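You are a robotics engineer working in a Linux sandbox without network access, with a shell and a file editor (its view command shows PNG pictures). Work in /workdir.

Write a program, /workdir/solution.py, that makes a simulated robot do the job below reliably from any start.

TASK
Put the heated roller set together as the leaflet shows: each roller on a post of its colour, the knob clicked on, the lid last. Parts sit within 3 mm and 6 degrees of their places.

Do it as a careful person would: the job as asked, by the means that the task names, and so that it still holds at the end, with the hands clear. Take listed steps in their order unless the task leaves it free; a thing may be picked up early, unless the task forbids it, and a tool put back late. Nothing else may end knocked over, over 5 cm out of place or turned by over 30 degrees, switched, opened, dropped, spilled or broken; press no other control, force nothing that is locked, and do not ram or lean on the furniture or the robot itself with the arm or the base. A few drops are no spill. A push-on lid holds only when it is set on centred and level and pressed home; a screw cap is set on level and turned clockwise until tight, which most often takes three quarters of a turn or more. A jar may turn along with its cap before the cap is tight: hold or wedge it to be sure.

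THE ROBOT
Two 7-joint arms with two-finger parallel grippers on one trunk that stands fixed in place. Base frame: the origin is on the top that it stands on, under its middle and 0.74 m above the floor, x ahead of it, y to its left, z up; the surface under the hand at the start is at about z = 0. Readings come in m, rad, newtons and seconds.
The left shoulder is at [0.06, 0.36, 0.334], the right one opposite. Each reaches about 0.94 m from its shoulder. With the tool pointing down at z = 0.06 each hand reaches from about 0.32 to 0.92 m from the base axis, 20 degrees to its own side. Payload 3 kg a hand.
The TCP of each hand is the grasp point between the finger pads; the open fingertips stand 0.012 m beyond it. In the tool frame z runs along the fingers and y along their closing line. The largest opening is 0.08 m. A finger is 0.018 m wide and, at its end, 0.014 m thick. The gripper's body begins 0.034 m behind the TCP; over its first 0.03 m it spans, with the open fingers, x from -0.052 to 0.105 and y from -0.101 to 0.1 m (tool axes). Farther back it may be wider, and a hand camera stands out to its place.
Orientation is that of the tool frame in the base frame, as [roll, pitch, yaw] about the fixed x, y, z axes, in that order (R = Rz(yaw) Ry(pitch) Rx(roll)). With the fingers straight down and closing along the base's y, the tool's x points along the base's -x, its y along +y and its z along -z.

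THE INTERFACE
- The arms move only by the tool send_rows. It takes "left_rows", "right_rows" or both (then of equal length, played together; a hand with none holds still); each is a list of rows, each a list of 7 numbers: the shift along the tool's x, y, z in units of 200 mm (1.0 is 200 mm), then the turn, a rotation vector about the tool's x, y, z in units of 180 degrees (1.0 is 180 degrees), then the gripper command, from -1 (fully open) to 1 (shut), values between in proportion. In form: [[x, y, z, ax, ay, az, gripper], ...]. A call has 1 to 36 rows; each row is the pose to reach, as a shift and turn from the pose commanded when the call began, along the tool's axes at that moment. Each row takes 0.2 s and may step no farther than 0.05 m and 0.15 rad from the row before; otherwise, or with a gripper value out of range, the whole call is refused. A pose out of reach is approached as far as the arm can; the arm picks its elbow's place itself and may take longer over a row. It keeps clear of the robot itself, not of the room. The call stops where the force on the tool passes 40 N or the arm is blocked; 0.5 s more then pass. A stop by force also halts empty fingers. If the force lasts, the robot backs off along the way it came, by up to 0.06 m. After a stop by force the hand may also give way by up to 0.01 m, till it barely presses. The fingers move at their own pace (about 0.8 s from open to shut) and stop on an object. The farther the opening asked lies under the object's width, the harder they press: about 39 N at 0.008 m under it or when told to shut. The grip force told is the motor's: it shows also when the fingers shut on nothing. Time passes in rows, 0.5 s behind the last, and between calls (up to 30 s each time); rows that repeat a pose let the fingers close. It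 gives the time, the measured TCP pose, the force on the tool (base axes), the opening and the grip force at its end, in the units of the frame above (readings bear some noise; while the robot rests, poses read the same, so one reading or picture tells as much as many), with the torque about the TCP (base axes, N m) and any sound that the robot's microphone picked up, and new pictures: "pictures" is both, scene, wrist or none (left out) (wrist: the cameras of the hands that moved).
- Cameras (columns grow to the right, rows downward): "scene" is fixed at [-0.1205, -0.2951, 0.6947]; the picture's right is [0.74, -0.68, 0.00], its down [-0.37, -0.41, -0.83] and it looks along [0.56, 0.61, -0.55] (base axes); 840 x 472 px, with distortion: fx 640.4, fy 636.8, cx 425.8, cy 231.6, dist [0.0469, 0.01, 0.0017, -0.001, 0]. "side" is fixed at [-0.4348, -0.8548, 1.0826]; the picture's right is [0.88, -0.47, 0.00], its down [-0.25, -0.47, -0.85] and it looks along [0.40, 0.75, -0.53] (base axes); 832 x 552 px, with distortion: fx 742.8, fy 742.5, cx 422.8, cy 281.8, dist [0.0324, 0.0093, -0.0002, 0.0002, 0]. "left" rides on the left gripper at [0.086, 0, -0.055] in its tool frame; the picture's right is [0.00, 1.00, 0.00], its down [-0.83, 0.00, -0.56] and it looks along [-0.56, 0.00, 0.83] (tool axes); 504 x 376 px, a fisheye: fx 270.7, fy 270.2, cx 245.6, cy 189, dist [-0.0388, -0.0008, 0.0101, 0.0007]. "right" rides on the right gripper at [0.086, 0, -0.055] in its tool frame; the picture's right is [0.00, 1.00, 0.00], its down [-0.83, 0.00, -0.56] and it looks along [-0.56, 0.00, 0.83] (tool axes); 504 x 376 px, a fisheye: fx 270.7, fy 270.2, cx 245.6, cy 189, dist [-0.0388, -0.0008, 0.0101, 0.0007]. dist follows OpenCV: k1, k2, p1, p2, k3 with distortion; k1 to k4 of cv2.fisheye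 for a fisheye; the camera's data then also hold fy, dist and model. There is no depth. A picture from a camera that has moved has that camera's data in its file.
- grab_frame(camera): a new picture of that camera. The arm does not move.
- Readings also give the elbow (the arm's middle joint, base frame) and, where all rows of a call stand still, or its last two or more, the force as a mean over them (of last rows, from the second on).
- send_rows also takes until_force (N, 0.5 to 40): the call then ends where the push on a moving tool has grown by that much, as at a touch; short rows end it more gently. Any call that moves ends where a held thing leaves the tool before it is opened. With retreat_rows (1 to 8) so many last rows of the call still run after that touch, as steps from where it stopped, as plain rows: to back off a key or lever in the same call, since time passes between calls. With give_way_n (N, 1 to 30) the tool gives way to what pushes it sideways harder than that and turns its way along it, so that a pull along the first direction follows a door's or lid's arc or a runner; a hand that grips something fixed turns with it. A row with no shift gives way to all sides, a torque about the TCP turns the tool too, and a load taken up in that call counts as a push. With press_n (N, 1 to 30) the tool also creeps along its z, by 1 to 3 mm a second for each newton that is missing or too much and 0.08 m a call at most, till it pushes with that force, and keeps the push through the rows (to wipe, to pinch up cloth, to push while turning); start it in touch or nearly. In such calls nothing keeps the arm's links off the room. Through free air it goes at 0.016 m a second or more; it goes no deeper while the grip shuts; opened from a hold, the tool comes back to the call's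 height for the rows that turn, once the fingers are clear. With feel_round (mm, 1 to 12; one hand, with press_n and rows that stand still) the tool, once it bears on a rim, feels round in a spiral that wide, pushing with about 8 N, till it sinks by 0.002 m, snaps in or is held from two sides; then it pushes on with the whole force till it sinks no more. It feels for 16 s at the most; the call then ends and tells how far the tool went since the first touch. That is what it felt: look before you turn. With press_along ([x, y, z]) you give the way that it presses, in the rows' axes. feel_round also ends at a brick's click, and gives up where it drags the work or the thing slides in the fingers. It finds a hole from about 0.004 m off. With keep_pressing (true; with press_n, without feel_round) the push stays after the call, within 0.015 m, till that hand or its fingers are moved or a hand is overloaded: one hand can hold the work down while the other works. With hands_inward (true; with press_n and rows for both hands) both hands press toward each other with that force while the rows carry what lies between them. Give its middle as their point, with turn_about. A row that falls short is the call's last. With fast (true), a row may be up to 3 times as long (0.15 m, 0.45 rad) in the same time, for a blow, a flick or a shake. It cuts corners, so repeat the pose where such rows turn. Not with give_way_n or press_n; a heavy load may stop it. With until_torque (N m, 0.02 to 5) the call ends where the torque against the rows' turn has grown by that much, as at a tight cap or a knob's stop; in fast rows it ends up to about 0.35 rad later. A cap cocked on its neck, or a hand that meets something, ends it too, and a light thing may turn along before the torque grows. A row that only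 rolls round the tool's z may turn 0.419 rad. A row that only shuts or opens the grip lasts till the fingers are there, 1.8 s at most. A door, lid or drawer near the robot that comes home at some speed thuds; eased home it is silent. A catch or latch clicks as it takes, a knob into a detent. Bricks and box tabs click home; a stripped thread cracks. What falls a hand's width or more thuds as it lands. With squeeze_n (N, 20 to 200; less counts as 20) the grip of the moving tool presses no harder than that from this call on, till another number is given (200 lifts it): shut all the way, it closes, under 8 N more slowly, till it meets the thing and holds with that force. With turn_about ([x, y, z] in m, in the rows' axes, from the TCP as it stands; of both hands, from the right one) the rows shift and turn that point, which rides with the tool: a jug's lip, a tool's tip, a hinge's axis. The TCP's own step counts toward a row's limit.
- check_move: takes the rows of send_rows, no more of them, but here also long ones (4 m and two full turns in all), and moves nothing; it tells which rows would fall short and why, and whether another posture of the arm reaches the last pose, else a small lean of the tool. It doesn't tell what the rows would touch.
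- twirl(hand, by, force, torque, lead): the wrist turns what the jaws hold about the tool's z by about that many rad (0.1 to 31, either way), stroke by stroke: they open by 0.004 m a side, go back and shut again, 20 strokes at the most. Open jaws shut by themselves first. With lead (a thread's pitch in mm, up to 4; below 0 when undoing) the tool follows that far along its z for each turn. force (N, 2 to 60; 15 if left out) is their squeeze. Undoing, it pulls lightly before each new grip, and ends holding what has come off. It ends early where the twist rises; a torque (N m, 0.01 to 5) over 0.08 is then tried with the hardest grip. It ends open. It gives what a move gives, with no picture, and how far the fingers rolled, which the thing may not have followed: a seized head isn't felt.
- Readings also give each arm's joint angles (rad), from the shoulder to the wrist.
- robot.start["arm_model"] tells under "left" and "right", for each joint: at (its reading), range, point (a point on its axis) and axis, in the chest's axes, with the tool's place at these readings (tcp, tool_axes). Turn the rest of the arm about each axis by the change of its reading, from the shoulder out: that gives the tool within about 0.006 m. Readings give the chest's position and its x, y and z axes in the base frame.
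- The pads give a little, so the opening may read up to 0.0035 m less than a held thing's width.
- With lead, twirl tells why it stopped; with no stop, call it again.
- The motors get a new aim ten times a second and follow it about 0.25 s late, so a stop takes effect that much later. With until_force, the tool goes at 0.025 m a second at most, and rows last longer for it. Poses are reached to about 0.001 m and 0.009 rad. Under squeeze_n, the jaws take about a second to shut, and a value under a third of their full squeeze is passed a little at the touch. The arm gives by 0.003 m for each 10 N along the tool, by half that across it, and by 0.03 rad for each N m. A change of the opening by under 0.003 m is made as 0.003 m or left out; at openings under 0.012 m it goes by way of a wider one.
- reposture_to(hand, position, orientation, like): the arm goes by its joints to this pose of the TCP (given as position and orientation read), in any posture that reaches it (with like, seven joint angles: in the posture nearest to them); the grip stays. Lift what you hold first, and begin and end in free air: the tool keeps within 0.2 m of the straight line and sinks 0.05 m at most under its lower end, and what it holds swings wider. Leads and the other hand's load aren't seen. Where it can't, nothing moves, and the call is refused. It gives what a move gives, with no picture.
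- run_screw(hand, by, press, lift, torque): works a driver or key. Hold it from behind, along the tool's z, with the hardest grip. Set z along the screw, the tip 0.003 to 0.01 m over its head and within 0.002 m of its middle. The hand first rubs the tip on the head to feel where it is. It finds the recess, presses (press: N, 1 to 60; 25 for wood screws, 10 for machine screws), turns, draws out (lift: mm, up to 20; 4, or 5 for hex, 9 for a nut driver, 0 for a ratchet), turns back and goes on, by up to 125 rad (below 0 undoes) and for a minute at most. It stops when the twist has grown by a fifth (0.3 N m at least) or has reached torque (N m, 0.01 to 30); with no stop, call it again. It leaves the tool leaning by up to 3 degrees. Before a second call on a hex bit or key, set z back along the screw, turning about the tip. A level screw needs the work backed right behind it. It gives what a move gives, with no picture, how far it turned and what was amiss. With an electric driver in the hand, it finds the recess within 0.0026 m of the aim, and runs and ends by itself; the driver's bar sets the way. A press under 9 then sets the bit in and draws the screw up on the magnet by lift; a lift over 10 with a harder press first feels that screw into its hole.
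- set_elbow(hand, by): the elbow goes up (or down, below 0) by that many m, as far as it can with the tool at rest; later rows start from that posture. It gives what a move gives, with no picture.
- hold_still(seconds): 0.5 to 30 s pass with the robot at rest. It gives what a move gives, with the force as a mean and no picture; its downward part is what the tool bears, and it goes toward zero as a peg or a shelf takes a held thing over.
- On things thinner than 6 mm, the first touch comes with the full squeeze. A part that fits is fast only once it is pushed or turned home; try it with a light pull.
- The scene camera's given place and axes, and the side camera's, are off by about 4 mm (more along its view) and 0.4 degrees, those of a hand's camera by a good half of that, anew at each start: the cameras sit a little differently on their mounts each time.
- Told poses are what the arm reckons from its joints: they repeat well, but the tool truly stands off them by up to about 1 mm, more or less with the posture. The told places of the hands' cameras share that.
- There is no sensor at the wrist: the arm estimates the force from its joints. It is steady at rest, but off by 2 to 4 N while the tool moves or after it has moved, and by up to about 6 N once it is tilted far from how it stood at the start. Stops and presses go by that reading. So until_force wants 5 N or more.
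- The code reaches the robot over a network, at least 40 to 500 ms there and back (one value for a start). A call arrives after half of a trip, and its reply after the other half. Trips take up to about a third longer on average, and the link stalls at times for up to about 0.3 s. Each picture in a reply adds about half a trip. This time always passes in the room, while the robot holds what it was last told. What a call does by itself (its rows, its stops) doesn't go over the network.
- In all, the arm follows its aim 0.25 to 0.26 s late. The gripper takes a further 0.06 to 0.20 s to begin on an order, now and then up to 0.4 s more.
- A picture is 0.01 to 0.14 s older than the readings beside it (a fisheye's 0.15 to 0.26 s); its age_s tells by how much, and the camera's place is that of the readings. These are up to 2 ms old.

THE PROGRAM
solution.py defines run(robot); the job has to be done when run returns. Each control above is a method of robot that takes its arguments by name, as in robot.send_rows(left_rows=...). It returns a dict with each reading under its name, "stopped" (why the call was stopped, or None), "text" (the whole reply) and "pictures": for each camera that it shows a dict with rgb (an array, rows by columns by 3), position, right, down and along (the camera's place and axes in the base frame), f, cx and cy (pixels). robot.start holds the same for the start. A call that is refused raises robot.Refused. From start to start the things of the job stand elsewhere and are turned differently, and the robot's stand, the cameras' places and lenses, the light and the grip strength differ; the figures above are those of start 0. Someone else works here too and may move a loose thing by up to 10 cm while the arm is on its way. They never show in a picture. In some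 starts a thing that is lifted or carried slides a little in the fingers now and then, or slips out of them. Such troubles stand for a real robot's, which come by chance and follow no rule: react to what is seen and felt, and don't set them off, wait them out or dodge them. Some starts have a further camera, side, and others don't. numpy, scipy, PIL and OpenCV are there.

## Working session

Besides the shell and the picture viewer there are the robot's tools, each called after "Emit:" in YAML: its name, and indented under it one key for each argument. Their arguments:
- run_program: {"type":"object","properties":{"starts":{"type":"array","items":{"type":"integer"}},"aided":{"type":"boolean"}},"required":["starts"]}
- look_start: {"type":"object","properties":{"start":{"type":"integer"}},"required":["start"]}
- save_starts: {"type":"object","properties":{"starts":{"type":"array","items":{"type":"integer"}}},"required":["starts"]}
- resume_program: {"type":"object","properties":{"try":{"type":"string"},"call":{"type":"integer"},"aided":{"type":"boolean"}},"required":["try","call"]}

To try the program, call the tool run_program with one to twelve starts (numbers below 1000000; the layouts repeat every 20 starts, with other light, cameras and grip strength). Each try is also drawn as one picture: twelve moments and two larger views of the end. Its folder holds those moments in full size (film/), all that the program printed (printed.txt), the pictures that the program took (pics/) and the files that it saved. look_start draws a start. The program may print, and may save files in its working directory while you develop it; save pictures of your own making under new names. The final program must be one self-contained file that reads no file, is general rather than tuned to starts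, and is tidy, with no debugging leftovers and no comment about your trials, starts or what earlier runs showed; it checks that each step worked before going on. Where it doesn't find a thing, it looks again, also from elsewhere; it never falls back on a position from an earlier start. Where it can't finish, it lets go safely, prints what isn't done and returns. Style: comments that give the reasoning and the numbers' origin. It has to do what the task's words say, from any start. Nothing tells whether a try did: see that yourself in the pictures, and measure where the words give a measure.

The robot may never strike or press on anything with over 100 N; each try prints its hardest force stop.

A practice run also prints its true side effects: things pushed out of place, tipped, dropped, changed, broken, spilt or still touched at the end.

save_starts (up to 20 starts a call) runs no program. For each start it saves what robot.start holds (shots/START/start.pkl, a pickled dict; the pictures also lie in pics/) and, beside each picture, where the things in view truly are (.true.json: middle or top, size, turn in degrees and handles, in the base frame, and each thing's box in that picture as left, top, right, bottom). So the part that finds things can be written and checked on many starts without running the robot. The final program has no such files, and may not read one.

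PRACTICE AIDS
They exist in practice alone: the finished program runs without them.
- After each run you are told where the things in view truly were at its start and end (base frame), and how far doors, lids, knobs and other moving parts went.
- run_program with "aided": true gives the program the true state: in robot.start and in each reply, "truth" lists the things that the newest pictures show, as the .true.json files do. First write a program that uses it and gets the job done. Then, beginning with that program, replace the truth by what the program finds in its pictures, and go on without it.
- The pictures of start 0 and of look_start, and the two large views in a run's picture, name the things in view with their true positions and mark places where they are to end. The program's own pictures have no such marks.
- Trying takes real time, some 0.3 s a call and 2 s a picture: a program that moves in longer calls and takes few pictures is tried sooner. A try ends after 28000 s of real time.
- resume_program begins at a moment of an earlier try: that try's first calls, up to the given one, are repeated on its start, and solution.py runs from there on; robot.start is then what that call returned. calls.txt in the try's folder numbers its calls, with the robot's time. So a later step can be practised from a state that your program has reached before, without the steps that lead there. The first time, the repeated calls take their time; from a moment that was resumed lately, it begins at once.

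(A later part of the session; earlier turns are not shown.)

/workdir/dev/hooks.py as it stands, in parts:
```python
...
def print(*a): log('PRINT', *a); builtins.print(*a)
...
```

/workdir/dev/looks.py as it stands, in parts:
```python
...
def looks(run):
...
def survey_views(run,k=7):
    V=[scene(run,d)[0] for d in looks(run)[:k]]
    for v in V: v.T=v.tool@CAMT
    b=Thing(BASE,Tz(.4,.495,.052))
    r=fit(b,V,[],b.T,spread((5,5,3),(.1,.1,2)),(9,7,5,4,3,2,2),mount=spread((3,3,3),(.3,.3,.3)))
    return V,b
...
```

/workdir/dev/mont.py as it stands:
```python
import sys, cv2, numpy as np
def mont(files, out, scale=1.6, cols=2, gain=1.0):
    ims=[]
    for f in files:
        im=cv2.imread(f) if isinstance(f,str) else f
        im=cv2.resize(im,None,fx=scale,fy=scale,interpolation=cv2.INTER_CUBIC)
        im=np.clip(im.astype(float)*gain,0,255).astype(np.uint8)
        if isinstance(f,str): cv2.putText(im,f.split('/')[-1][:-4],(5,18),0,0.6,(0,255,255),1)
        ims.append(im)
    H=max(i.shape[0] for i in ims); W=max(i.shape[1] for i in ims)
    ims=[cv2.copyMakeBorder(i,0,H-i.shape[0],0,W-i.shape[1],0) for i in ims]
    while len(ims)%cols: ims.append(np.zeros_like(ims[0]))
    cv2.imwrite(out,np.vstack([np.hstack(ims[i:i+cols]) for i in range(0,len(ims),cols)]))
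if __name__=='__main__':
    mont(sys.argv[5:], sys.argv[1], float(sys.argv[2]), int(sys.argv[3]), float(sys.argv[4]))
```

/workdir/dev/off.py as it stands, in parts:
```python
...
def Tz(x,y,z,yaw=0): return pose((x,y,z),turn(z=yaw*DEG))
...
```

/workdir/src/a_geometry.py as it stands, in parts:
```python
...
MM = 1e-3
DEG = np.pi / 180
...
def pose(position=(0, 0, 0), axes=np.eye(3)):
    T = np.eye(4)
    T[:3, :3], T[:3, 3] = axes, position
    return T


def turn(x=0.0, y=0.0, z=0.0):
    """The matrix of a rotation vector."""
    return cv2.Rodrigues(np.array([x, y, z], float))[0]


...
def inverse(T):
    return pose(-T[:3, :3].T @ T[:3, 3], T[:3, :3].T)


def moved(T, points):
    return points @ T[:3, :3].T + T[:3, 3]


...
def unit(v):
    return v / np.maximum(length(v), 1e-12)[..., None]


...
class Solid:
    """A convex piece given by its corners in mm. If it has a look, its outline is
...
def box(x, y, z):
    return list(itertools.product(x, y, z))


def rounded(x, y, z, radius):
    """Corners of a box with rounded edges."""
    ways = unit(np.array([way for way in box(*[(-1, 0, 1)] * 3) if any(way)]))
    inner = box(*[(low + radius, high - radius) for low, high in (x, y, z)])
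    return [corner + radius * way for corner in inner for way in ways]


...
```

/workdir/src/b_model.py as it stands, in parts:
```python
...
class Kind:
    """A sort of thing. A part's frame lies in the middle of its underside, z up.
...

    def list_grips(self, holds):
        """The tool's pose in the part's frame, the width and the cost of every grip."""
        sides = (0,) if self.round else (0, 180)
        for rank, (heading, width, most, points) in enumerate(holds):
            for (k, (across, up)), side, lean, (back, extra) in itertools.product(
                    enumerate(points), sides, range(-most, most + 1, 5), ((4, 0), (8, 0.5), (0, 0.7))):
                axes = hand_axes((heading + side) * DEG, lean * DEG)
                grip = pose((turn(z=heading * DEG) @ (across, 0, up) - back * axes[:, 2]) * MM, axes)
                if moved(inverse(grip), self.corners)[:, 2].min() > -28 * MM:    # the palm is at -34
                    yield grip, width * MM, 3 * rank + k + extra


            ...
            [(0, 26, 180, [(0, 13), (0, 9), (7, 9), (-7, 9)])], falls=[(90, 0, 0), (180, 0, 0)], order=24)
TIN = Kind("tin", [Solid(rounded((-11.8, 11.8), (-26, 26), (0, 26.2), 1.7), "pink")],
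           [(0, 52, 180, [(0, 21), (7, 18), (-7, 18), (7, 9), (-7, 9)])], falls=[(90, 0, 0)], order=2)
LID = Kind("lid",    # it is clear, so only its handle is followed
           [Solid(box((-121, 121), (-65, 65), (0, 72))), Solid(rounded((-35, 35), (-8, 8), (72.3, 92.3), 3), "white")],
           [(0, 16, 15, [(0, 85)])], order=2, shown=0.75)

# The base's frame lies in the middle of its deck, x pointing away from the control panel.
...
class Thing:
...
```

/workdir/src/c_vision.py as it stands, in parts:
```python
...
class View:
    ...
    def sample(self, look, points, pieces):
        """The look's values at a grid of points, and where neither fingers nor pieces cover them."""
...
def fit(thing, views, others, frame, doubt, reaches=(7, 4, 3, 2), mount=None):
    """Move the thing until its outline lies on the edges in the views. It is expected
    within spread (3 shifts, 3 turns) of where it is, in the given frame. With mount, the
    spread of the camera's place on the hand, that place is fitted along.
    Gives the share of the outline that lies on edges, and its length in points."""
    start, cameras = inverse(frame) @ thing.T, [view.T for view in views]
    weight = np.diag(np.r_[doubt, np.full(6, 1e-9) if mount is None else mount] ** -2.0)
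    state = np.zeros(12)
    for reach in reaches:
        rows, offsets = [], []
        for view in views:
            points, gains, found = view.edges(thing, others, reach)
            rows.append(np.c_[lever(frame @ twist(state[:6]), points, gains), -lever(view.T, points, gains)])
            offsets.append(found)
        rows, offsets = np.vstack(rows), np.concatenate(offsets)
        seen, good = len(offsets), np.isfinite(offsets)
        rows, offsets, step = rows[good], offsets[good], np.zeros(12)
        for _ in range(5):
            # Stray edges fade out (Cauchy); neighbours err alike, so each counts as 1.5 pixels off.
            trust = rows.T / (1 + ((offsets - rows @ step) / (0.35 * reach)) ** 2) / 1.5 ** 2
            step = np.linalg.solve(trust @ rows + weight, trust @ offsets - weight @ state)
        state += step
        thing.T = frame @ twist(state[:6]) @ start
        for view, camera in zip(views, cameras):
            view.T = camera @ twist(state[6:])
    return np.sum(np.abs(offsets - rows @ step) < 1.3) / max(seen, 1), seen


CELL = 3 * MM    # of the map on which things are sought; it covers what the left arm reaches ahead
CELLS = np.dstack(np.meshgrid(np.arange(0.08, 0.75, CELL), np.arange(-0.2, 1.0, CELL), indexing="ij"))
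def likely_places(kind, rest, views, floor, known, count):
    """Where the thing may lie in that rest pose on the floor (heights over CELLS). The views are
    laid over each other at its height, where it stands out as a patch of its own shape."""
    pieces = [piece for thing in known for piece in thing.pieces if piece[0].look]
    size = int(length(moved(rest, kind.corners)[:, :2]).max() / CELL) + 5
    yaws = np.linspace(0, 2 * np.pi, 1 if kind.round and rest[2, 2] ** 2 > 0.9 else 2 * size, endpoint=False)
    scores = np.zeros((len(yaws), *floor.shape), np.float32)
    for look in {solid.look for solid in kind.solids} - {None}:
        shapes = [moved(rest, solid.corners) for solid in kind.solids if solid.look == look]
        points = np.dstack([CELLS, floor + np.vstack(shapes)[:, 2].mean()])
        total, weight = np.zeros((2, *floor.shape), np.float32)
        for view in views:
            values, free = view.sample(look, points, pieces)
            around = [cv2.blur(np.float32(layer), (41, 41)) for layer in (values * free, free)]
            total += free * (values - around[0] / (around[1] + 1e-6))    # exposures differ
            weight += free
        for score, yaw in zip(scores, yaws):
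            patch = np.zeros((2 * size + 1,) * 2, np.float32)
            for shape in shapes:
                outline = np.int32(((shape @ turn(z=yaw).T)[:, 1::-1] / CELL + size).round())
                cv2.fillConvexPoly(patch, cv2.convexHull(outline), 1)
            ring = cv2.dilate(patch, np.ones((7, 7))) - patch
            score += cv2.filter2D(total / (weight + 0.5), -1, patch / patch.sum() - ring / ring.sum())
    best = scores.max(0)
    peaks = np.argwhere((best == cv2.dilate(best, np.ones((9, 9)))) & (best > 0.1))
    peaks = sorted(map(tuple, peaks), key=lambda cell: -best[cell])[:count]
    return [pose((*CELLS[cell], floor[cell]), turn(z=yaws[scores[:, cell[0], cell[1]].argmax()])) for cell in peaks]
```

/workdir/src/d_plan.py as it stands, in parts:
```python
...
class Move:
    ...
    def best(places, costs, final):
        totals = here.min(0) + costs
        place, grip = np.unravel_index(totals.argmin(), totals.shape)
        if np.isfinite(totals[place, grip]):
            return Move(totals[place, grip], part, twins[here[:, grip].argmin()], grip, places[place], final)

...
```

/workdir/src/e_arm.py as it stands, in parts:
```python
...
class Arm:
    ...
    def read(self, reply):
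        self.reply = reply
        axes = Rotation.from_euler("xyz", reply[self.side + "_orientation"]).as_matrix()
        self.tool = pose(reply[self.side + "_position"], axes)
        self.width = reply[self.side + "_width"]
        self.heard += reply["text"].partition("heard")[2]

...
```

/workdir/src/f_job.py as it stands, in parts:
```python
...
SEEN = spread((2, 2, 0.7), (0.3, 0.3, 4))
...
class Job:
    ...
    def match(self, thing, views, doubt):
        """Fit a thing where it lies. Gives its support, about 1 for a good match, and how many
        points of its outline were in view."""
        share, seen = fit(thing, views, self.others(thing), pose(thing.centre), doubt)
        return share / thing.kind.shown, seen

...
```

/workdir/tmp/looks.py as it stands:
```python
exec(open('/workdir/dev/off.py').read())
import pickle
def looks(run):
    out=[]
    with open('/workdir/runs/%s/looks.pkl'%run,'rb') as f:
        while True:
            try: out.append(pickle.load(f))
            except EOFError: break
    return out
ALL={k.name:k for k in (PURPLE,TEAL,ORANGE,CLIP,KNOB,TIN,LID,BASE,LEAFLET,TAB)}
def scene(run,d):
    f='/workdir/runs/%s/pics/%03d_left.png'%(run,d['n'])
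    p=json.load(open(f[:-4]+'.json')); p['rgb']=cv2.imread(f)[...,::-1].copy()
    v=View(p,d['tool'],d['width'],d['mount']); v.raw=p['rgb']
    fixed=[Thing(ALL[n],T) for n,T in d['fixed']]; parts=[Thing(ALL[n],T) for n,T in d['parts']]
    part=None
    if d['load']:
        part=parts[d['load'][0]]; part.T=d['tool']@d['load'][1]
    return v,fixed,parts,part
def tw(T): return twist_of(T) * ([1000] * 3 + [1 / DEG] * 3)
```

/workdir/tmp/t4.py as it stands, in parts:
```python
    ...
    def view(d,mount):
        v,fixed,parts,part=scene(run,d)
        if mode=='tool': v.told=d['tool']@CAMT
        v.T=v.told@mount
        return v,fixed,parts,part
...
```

```bash
cd /workdir && cat dev/off.py dev/t_plan.py; ls runs; ls runs/014_start31; grep -E "^(MOVE|PRINT|BASE|END|CHECK|REPOSTURE|SPOTS)" runs/014_start31/log.txt | cut -c1-220
```

```text
# offline harness: loads the sources into this namespace
import json, glob, os, time, sys
SRC=''.join(open(f).read() for f in sorted(glob.glob('/workdir/src/*.py')))
exec(compile(SRC,'solution.py','exec'))
np.set_printoptions(precision=2,suppress=True,linewidth=160)
CAMT=pose([.086,0,-.055],Rotation.from_matrix(np.array([[0,1,0],[-.8274,0,-.5617],[-.5617,0,.8274]]).T).as_matrix())
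KINDS=dict(purple=PURPLE,teal=TEAL,orange=ORANGE,clip=CLIP,knob=KNOB,tin=TIN,lid=LID)
def loadview(run,n,width=.08,mount=None):
    f='/workdir/runs/%s/pics/%03d_left.png'%(run,n)
    d=json.load(open(f[:-4]+'.json')); d['rgb']=cv2.imread(f)[...,::-1].copy()
    told=pose(d['position'],Rotation.from_matrix(np.array([d[n] for n in ('right','down','along')]).T).as_matrix())
    v=View(d,told@inverse(CAMT),width,CAMT if mount is None else mount); v.raw=d['rgb']
    return v
def picnums(run): return [int(os.path.basename(f)[:3]) for f in sorted(glob.glob('/workdir/runs/%s/pics/*_left.png'%run))]
def overlay(v,things,others=(),s=3,gain=1.4,crop=None,reach=3,size=None):
    raw=getattr(v,'raw',v.rgb)
    im=np.clip(cv2.resize(raw[...,::-1].astype(np.float32),None,fx=s,fy=s,interpolation=cv2.INTER_CUBIC)*gain,0,255).astype(np.uint8)
    for t in things:
        P,G,o=v.edges(t,[x for x in list(things)+list(others) if x is not t],reach)
        for u,e in zip((v.project(P)+.5)*s-.5,o):
            cv2.circle(im,(int(round(u[0])),int(round(u[1]))),1,(0,255,0) if abs(e)<1.3 else (0,0,255) if np.isnan(e) else (0,255,255),-1)
    if crop is not None:
        u=((v.project(np.array(crop))+.5)*s).astype(int); h=size or 60*s
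        im=cv2.copyMakeBorder(im,h,h,h,h,0); u=np.clip(u,0,[im.shape[1]-2*h,im.shape[0]-2*h]); im=im[u[1]:u[1]+2*h,u[0]:u[0]+2*h]
    return im
sys.path.insert(0,'/workdir/dev')
from mont import mont
def Tz(x,y,z,yaw=0): return pose((x,y,z),turn(z=yaw*DEG))
def truth_layout():
    L=[]
    for c,ps in dict(purple=[(.441,.32),(.441,.182),(.297,.251),(.225,.182)],teal=[(.369,.251),(.441,.251),(.297,.182),(.225,.32)],orange=[(.369,.32),(.369,.182),(.297,.32),(.225,.251)]).items():
        L+=[Thing(KINDS[c],Tz(*p,.012)) for p in ps]
    L+=[Thing(KINDS['clip'],Tz(.24,y,.012,90)) for y in (.41,.47,.53,.59)]
    L+=[Thing(KINDS['knob'],Tz(.22,.765,.012)),Thing(KINDS['tin'],Tz(.22,.68,.012)),Thing(KINDS['lid'],Tz(.385,.727,.012))]
    return L
def calib(run):
    V=[loadview(run,n) for n in picnums(run)[1:9]]
    b=Thing(BASE,Tz(.4,.495,.052)); L=truth_layout()
    r=fit(b,V,L,b.T,[.01,.01,.002,.002,.002,.05],(7,5,4,3,2,2),mount=[.003]*3+[.005]*3)
    return V,b,L,inverse(V[0].tool)@V[0].T,r
exec(open('/workdir/dev/off.py').read())
class R: start={'left_orientation':[3.14,0,3.14],'left_position':[.4,.4,.3],'left_width':.08,'text':''}
V,b,L,M,r=calib('013_start29')
job=Job(R); job.base=b; job.fixed=[b,Thing(LEAFLET,b.T)]; job.board=board_under(b, (-900, -900), (900, 900))
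import cProfile,pstats
pr=cProfile.Profile(); pr.enable()
t=time.time(); print(job.find_parts(V[:7]),time.time()-t)
pr.disable(); pstats.Stats(pr).sort_stats('cumtime').print_stats(12)
for p in job.parts: print(p.kind.name,p.centre*1000,twist_of(p.T)[3:]/DEG)
job.lay_out(V); print(len(job.spots))
job.in_reach=lambda m:True
def lean(T): return 'yaw %.0f lean %.0f' % (sum(bearings(T)) / DEG, np.arctan2(T[2, 0], -T[2, 2]) / DEG)
job.clicked=True
while True:
    seats,loose=job.left_to_do()
    if not seats: break
    t=time.time(); m=job.next_move(*seats[0],loose)
    print(m.part.kind.name,m.part.centre*1000,lean(m.part.T@m.grip),'->',m.place[:3,3]*1000,lean(m.place@m.grip),m.final,'%.1f'%m.cost,m.width,m.grip[:3,3]*1000,'%.1fs'%(time.time()-t))
    m.part.T=m.place
002_start9
003_start6
004_start6
005_start6
006_start6
007_start0
007_start3
007_start6
007_start9
008_start6
009_start20
009_start21
010_start22
010_start23
010_start24
010_start25
010_start26
010_start27
011_start25
012_start25
013_start28
013_start29
013_start30
014_start31
015_start31
016_start1
016_start10
016_start12
016_start14
016_start17
016_start2
016_start4
016_start5
016_start7
016_start8
calls.txt
film
film.png
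log.txt
looks.pkl
pics
printed.txt
solution.py
BASE [400.5 496.5  53.6  -0.   -0.1  -0. ] mount [-1.7  0.1  1.4  0.3 -0.2  0. ]
SPOTS [240.   48.2   0. ] [281.6  76.3   0. ] [318.6  29.    0. ] [355.5 -18.2   0. ] [362.1  68.2   0. ] [405.3  26.6   0. ] [448.3  77.9   0. ] [377.9 191.   13.6] [398.3 236.9  13.6] [454.7 216.4  13.6] [412.1 285.2  
MOVE purple roller [441.6 321.4  44.1] yaw -18 lean -0 -> [465.5 589.5  84.6] yaw 45 lean -0 final cost 0.1 w35 tcp [ 0.  0. 57.] 1.5s
MOVE purple roller [441.5 183.4  44. ] yaw -45 lean -0 -> [465.5 542.5  84.6] yaw 45 lean -0 final cost 1.1 w35 tcp [ 0.  0. 57.] 1.1s
MOVE purple roller [297.7 252.7  44.1] yaw -28 lean 20 -> [465.4 495.5  84.6] yaw -45 lean 20 final cost 2.5 w35 tcp [ 1.2 -0.7 56.8] 0.5s
MOVE purple roller [225.3 183.4  43.4] yaw -58 lean 25 -> [465.4 448.5  84.6] yaw -60 lean 25 final cost 3.3 w35 tcp [ 1.2 -1.2 56.6] 0.2s
MOVE teal roller [441.5 252.5  44.1] yaw -31 lean -0 -> [422.5 589.5  84.6] yaw 30 lean -0 final cost 0.0 w29 tcp [ 0.  0. 57.] 1.4s
PRINT Looking again: no teal roller can be gripped
MOVE teal roller [369.9 252.7  44.1] yaw -37 lean 5 -> [422.5 542.5  84.6] yaw 45 lean 5 final cost 3.2 w29 tcp [ 0.2 -0.2 57. ] 0.9s
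MOVE teal roller [297.9 183.5  43.8] yaw -44 lean 10 -> [422.4 495.5  84.6] yaw -45 lean 10 final cost 4.5 w29 tcp [ 0.  0. 53.] 0.5s
MOVE teal roller [226.  321.6  43.9] yaw -42 lean 40 -> [405.3  26.6  31. ] yaw -60 lean 40 STAGE cost 18.2 w29 tcp [ 3.6 -3.6 59.1] 1.6s
MOVE teal roller [405.9  27.   33.5] yaw -60 lean -0 -> [422.4 448.5  84.6] yaw 45 lean -0 final cost 1.2 w29 tcp [ 0.  0. 57.] 0.5s
MOVE orange roller [370.  183.6  43.6] yaw -45 lean 5 -> [384.5 589.5  84.5] yaw 15 lean 5 final cost 0.1 w24 tcp [ 0.2 -0.2 57. ] 1.3s
MOVE orange roller [370.1 321.7  43.9] yaw -18 lean 10 -> [384.5 542.5  84.5] yaw 15 lean 10 final cost 1.3 w24 tcp [ 0.6 -0.3 56.9] 0.7s
MOVE orange roller [298.1 321.4  43.9] yaw -11 lean 25 -> [384.4 495.5  84.5] yaw 15 lean 25 final cost 3.0 w24 tcp [ 1.6 -0.4 56.6] 0.5s
MOVE orange roller [225.9 252.4  43.7] yaw -46 lean 35 -> [384.4 448.5  84.5] yaw -0 lean 35 final cost 5.4 w24 tcp [ 3.2 -3.2 59.6] 0.2s
MOVE clip [240.4 592.   35.5] yaw 91 lean 15 -> [469.9 401.2  76.4] yaw -0 lean 15 final cost 4.5 w19 tcp [-2.1  0.  49.7] 0.4s
MOVE clip [240.7 531.8  35.9] yaw 91 lean 30 -> [398.3 236.9  36.3] yaw -30 lean 30 STAGE cost 14.4 w19 tcp [ 2.   0.  45.5] 6.2s
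MOVE clip [398.7 236.3  34.7] yaw -30 lean 5 -> [439.9 401.2  76.4] yaw -0 lean 5 final cost 1.1 w19 tcp [ 0.3  0.  46. ] 0.4s
MOVE clip [240.4 471.8  35.7] yaw 92 lean 40 -> [398.3 236.9  36.3] yaw -30 lean 40 STAGE cost 18.6 w19 tcp [ 2.6  0.  45.1] 3.3s
MOVE clip [398.  236.6  33.9] yaw -30 lean -0 -> [409.9 401.2  76.3] yaw -0 lean -0 final cost 1.5 w19 tcp [ 0.  0. 50.] 0.3s
MOVE clip [240.4 411.6  35.9] yaw 92 lean 55 -> [398.3 236.9  36.3] yaw -30 lean 55 STAGE cost 27.0 w19 tcp [ 6.6  0.  46.6] 2.3s
MOVE clip [398.5 237.   35.7] yaw -30 lean 5 -> [379.9 401.2  76.3] yaw -0 lean 5 final cost 1.1 w19 tcp [ 0.3  0.  46. ] 0.2s
MOVE knob [221.1 766.4  22. ] yaw -1 lean -15 -> [328.5 576.6  61.6] yaw -30 lean -15 final cost 3.3 w26 tcp [-2.1  0.  20.7] 0.4s
MOVE tin [219.9 681.8  25.3] yaw 2 lean -10 -> [448.3  77.9  13.1] yaw -60 lean -10 STAGE cost 16.0 w52 tcp [-0.7  0.  24.9] 2.4s
MOVE tin [448.7  77.9  14.7] yaw -60 lean 10 -> [328.4 426.3  66.6] yaw -0 lean 10 final cost 5.5 w52 tcp [ 1.4  0.  28.9] 0.1s
MOVE lid [386.  729.8  58.7] yaw 2 lean 0 -> [424.2 496.5  99.7] yaw 90 lean 0 final cost 0.8 w16 tcp [ 0.  0. 89.] 0.1s
PRINT The set is together.
END calls 517 cpu 96 real 1149
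```

View /workdir/start0/pics/000_scene.png

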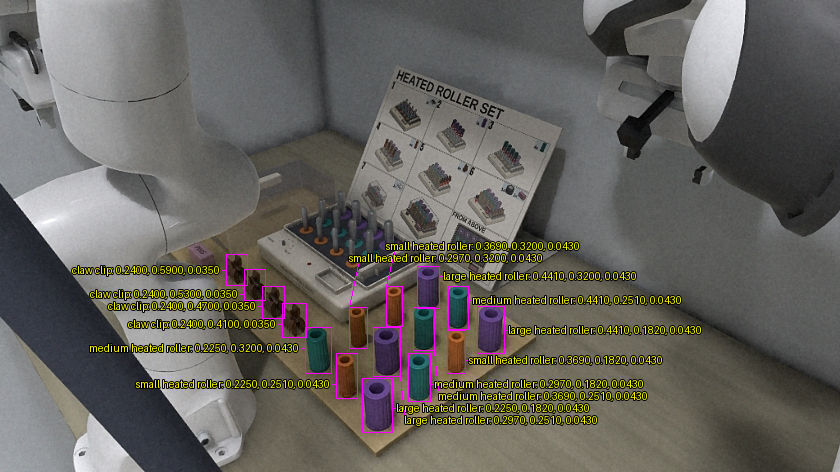

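```bash
cd /workdir && cp -r src tmp/src_before_ctx3 && python3 - <<'E'
import re
def sub(path, old, new):
    s=open(path).read()
    assert s.count(old)==1,(path,old,s.count(old))
    open(path,'w').write(s.replace(old,new))

# ---- model
sub('src/b_model.py','''TIN = Kind("tin", [Solid(rounded((-11.8, 11.8), (-26, 26), (0, 26.2), 1.7), "pink")],
           [(0, 52, 180, [(0, 21), (7, 18), (-7, 18), (7, 9), (-7, 9)])], falls=[(90, 0, 0)], order=2)
LID = Kind("lid",    # it is clear, so only its handle is followed
           [Solid(box((-121, 121), (-65, 65), (0, 72))), Solid(rounded((-35, 35), (-8, 8), (72.3, 92.3), 3), "white")],
           [(0, 16, 15, [(0, 85)])], order=2, shown=0.75)
''','''TIN = Kind("tin",    # its label is on top and reads from -x
           [Solid(rounded((-11.8, 11.8), (-26, 26), (0, 26.2), 1.7), "pink")],
           [(0, 52, 180, [(0, 21), (7, 18), (-7, 18), (7, 9), (-7, 9), (0, 5)]),
            (90, 23.6, 120, [(0, 19), (18, 15), (-18, 15)])],
           falls=[(90, 0, 0), (0, 90, 0), (0, -90, 0)])
LID = Kind("lid",    # it is clear, so only its handle is followed
           [Solid(box((-121, 121), (-65, 65), (0, 72))),
            Solid(rounded((-35, 35), (-8, 8), (72.3, 92.3), 3), "white")],
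           [(0, 16, 15, [(0, 85)])], order=2, shown=0.75)
''')
sub('src/b_model.py','''    def list_grips(self, holds):''','''    def looks_round(self, rest):
        """Whether it is the same from all sides in that pose."""
        return self.round and abs(rest[2, 2]) > 0.95

    def list_grips(self, holds):''')

# ---- vision
sub('src/c_vision.py','''    within spread (3 shifts, 3 turns) of where it is, in the given frame. With mount, the
    spread of the camera's place on the hand, that place is fitted along.''','''    within doubt (3 shifts, 3 turns) of where it is, in the given frame. With mount, the
    doubt about the camera's place on the hand, that place is fitted along.''')
sub('src/c_vision.py','''1 if kind.round and rest[2, 2] ** 2 > 0.9 else 2 * size''','''1 if kind.looks_round(rest) else 2 * size''')
sub('src/c_vision.py','''for solid in kind.solids} - {None}:''','''for solid in kind.solids} - {None, "dark"}:    # a bore is no patch''')
sub('src/c_vision.py','''CELL = 3 * MM ''','''def read_label(tin, views):
    """But for its label the tin is the same in eight poses. Turn it into the one in which the views
    show the word best. A face that no view shows counts as a poor match."""
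    ink = cv2.putText(np.zeros((60, 200), np.uint8), "PINS", (10, 45), cv2.FONT_HERSHEY_SIMPLEX, 1.5, 255, 6)
    left, top, wide, high = cv2.boundingRect(ink)
    word = cv2.resize(np.float32(ink[top:top + high, left:left + wide]), (60, 19), interpolation=cv2.INTER_AREA)
    word = cv2.GaussianBlur(np.pad(word, 3), (0, 0), 1.5)    # 29.5 by 9.4 mm, two pixels to the mm
    x, y = np.mgrid[8:-8:33j, 18.5:-18.5:75j]
    face = np.dstack([x, y, np.full_like(x, 26.2)]) * MM

    def legibility(T):
        facing = [view for view in views if unit(view.eye - moved(T, face[0, 0])) @ T[:3, 2] > 0.5]
        samples = [view.sample("dark", moved(T, face), []) for view in facing]
        scores = [cv2.matchTemplate(values, word, cv2.TM_CCOEFF_NORMED).max() for values, free in samples if free.all()]
        return np.mean(scores) if scores else 0.35

    middle = pose(TIN.centre)
    tin.T = max((tin.T @ middle @ pose(axes=turn(y=roll * DEG) @ turn(z=yaw * DEG)) @ inverse(middle)
                 for roll in (0, 90, -90, 180) for yaw in (0, 180)), key=legibility)
    return legibility


CELL = 3 * MM ''')
E
cat > tmp/t_label.py <<'E'
exec(open('/workdir/dev/looks.py').read())
for run in sorted(os.path.basename(r) for r in glob.glob('runs/016_*')):
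    V,b=survey_views(run)
    tin=Thing(TIN,Tz(.22,.68,.012)); fit(tin,V,[],pose(tin.centre),SEEN)
    T=tin.T; leg=read_label(tin,V)
    middle=pose(TIN.centre)
    print(run,np.array([leg(T@ middle @ pose(axes=turn(y=roll * DEG) @ turn(z=yaw * DEG)) @ inverse(middle)) for roll in (0, 90, -90, 180) for yaw in (0, 180)]))
E
python3 tmp/t_label.py
```

```text
016_start1 [ 0.86  0.6   0.35 -0.08  0.35  0.35  0.35  0.35]
016_start10 [0.78 0.56 0.35 0.35 0.35 0.35 0.35 0.35]
016_start12 [0.77 0.6  0.35 0.35 0.35 0.35 0.35 0.35]
016_start14 [ 0.75  0.6   0.35 -0.06  0.35  0.35  0.35  0.35]
016_start17 [0.72 0.56 0.35 0.01 0.35 0.35 0.35 0.35]
016_start2 [0.79 0.6  0.35 0.35 0.35 0.35 0.35 0.35]
016_start4 [0.87 0.59 0.35 0.35 0.35 0.35 0.35 0.35]
016_start5 [0.79 0.55 0.35 0.35 0.35 0.35 0.35 0.35]
016_start7 [0.79 0.57 0.35 0.35 0.35 0.35 0.35 0.35]
016_start8 [0.84 0.56 0.35 0.35 0.35 0.35 0.35 0.35]
```

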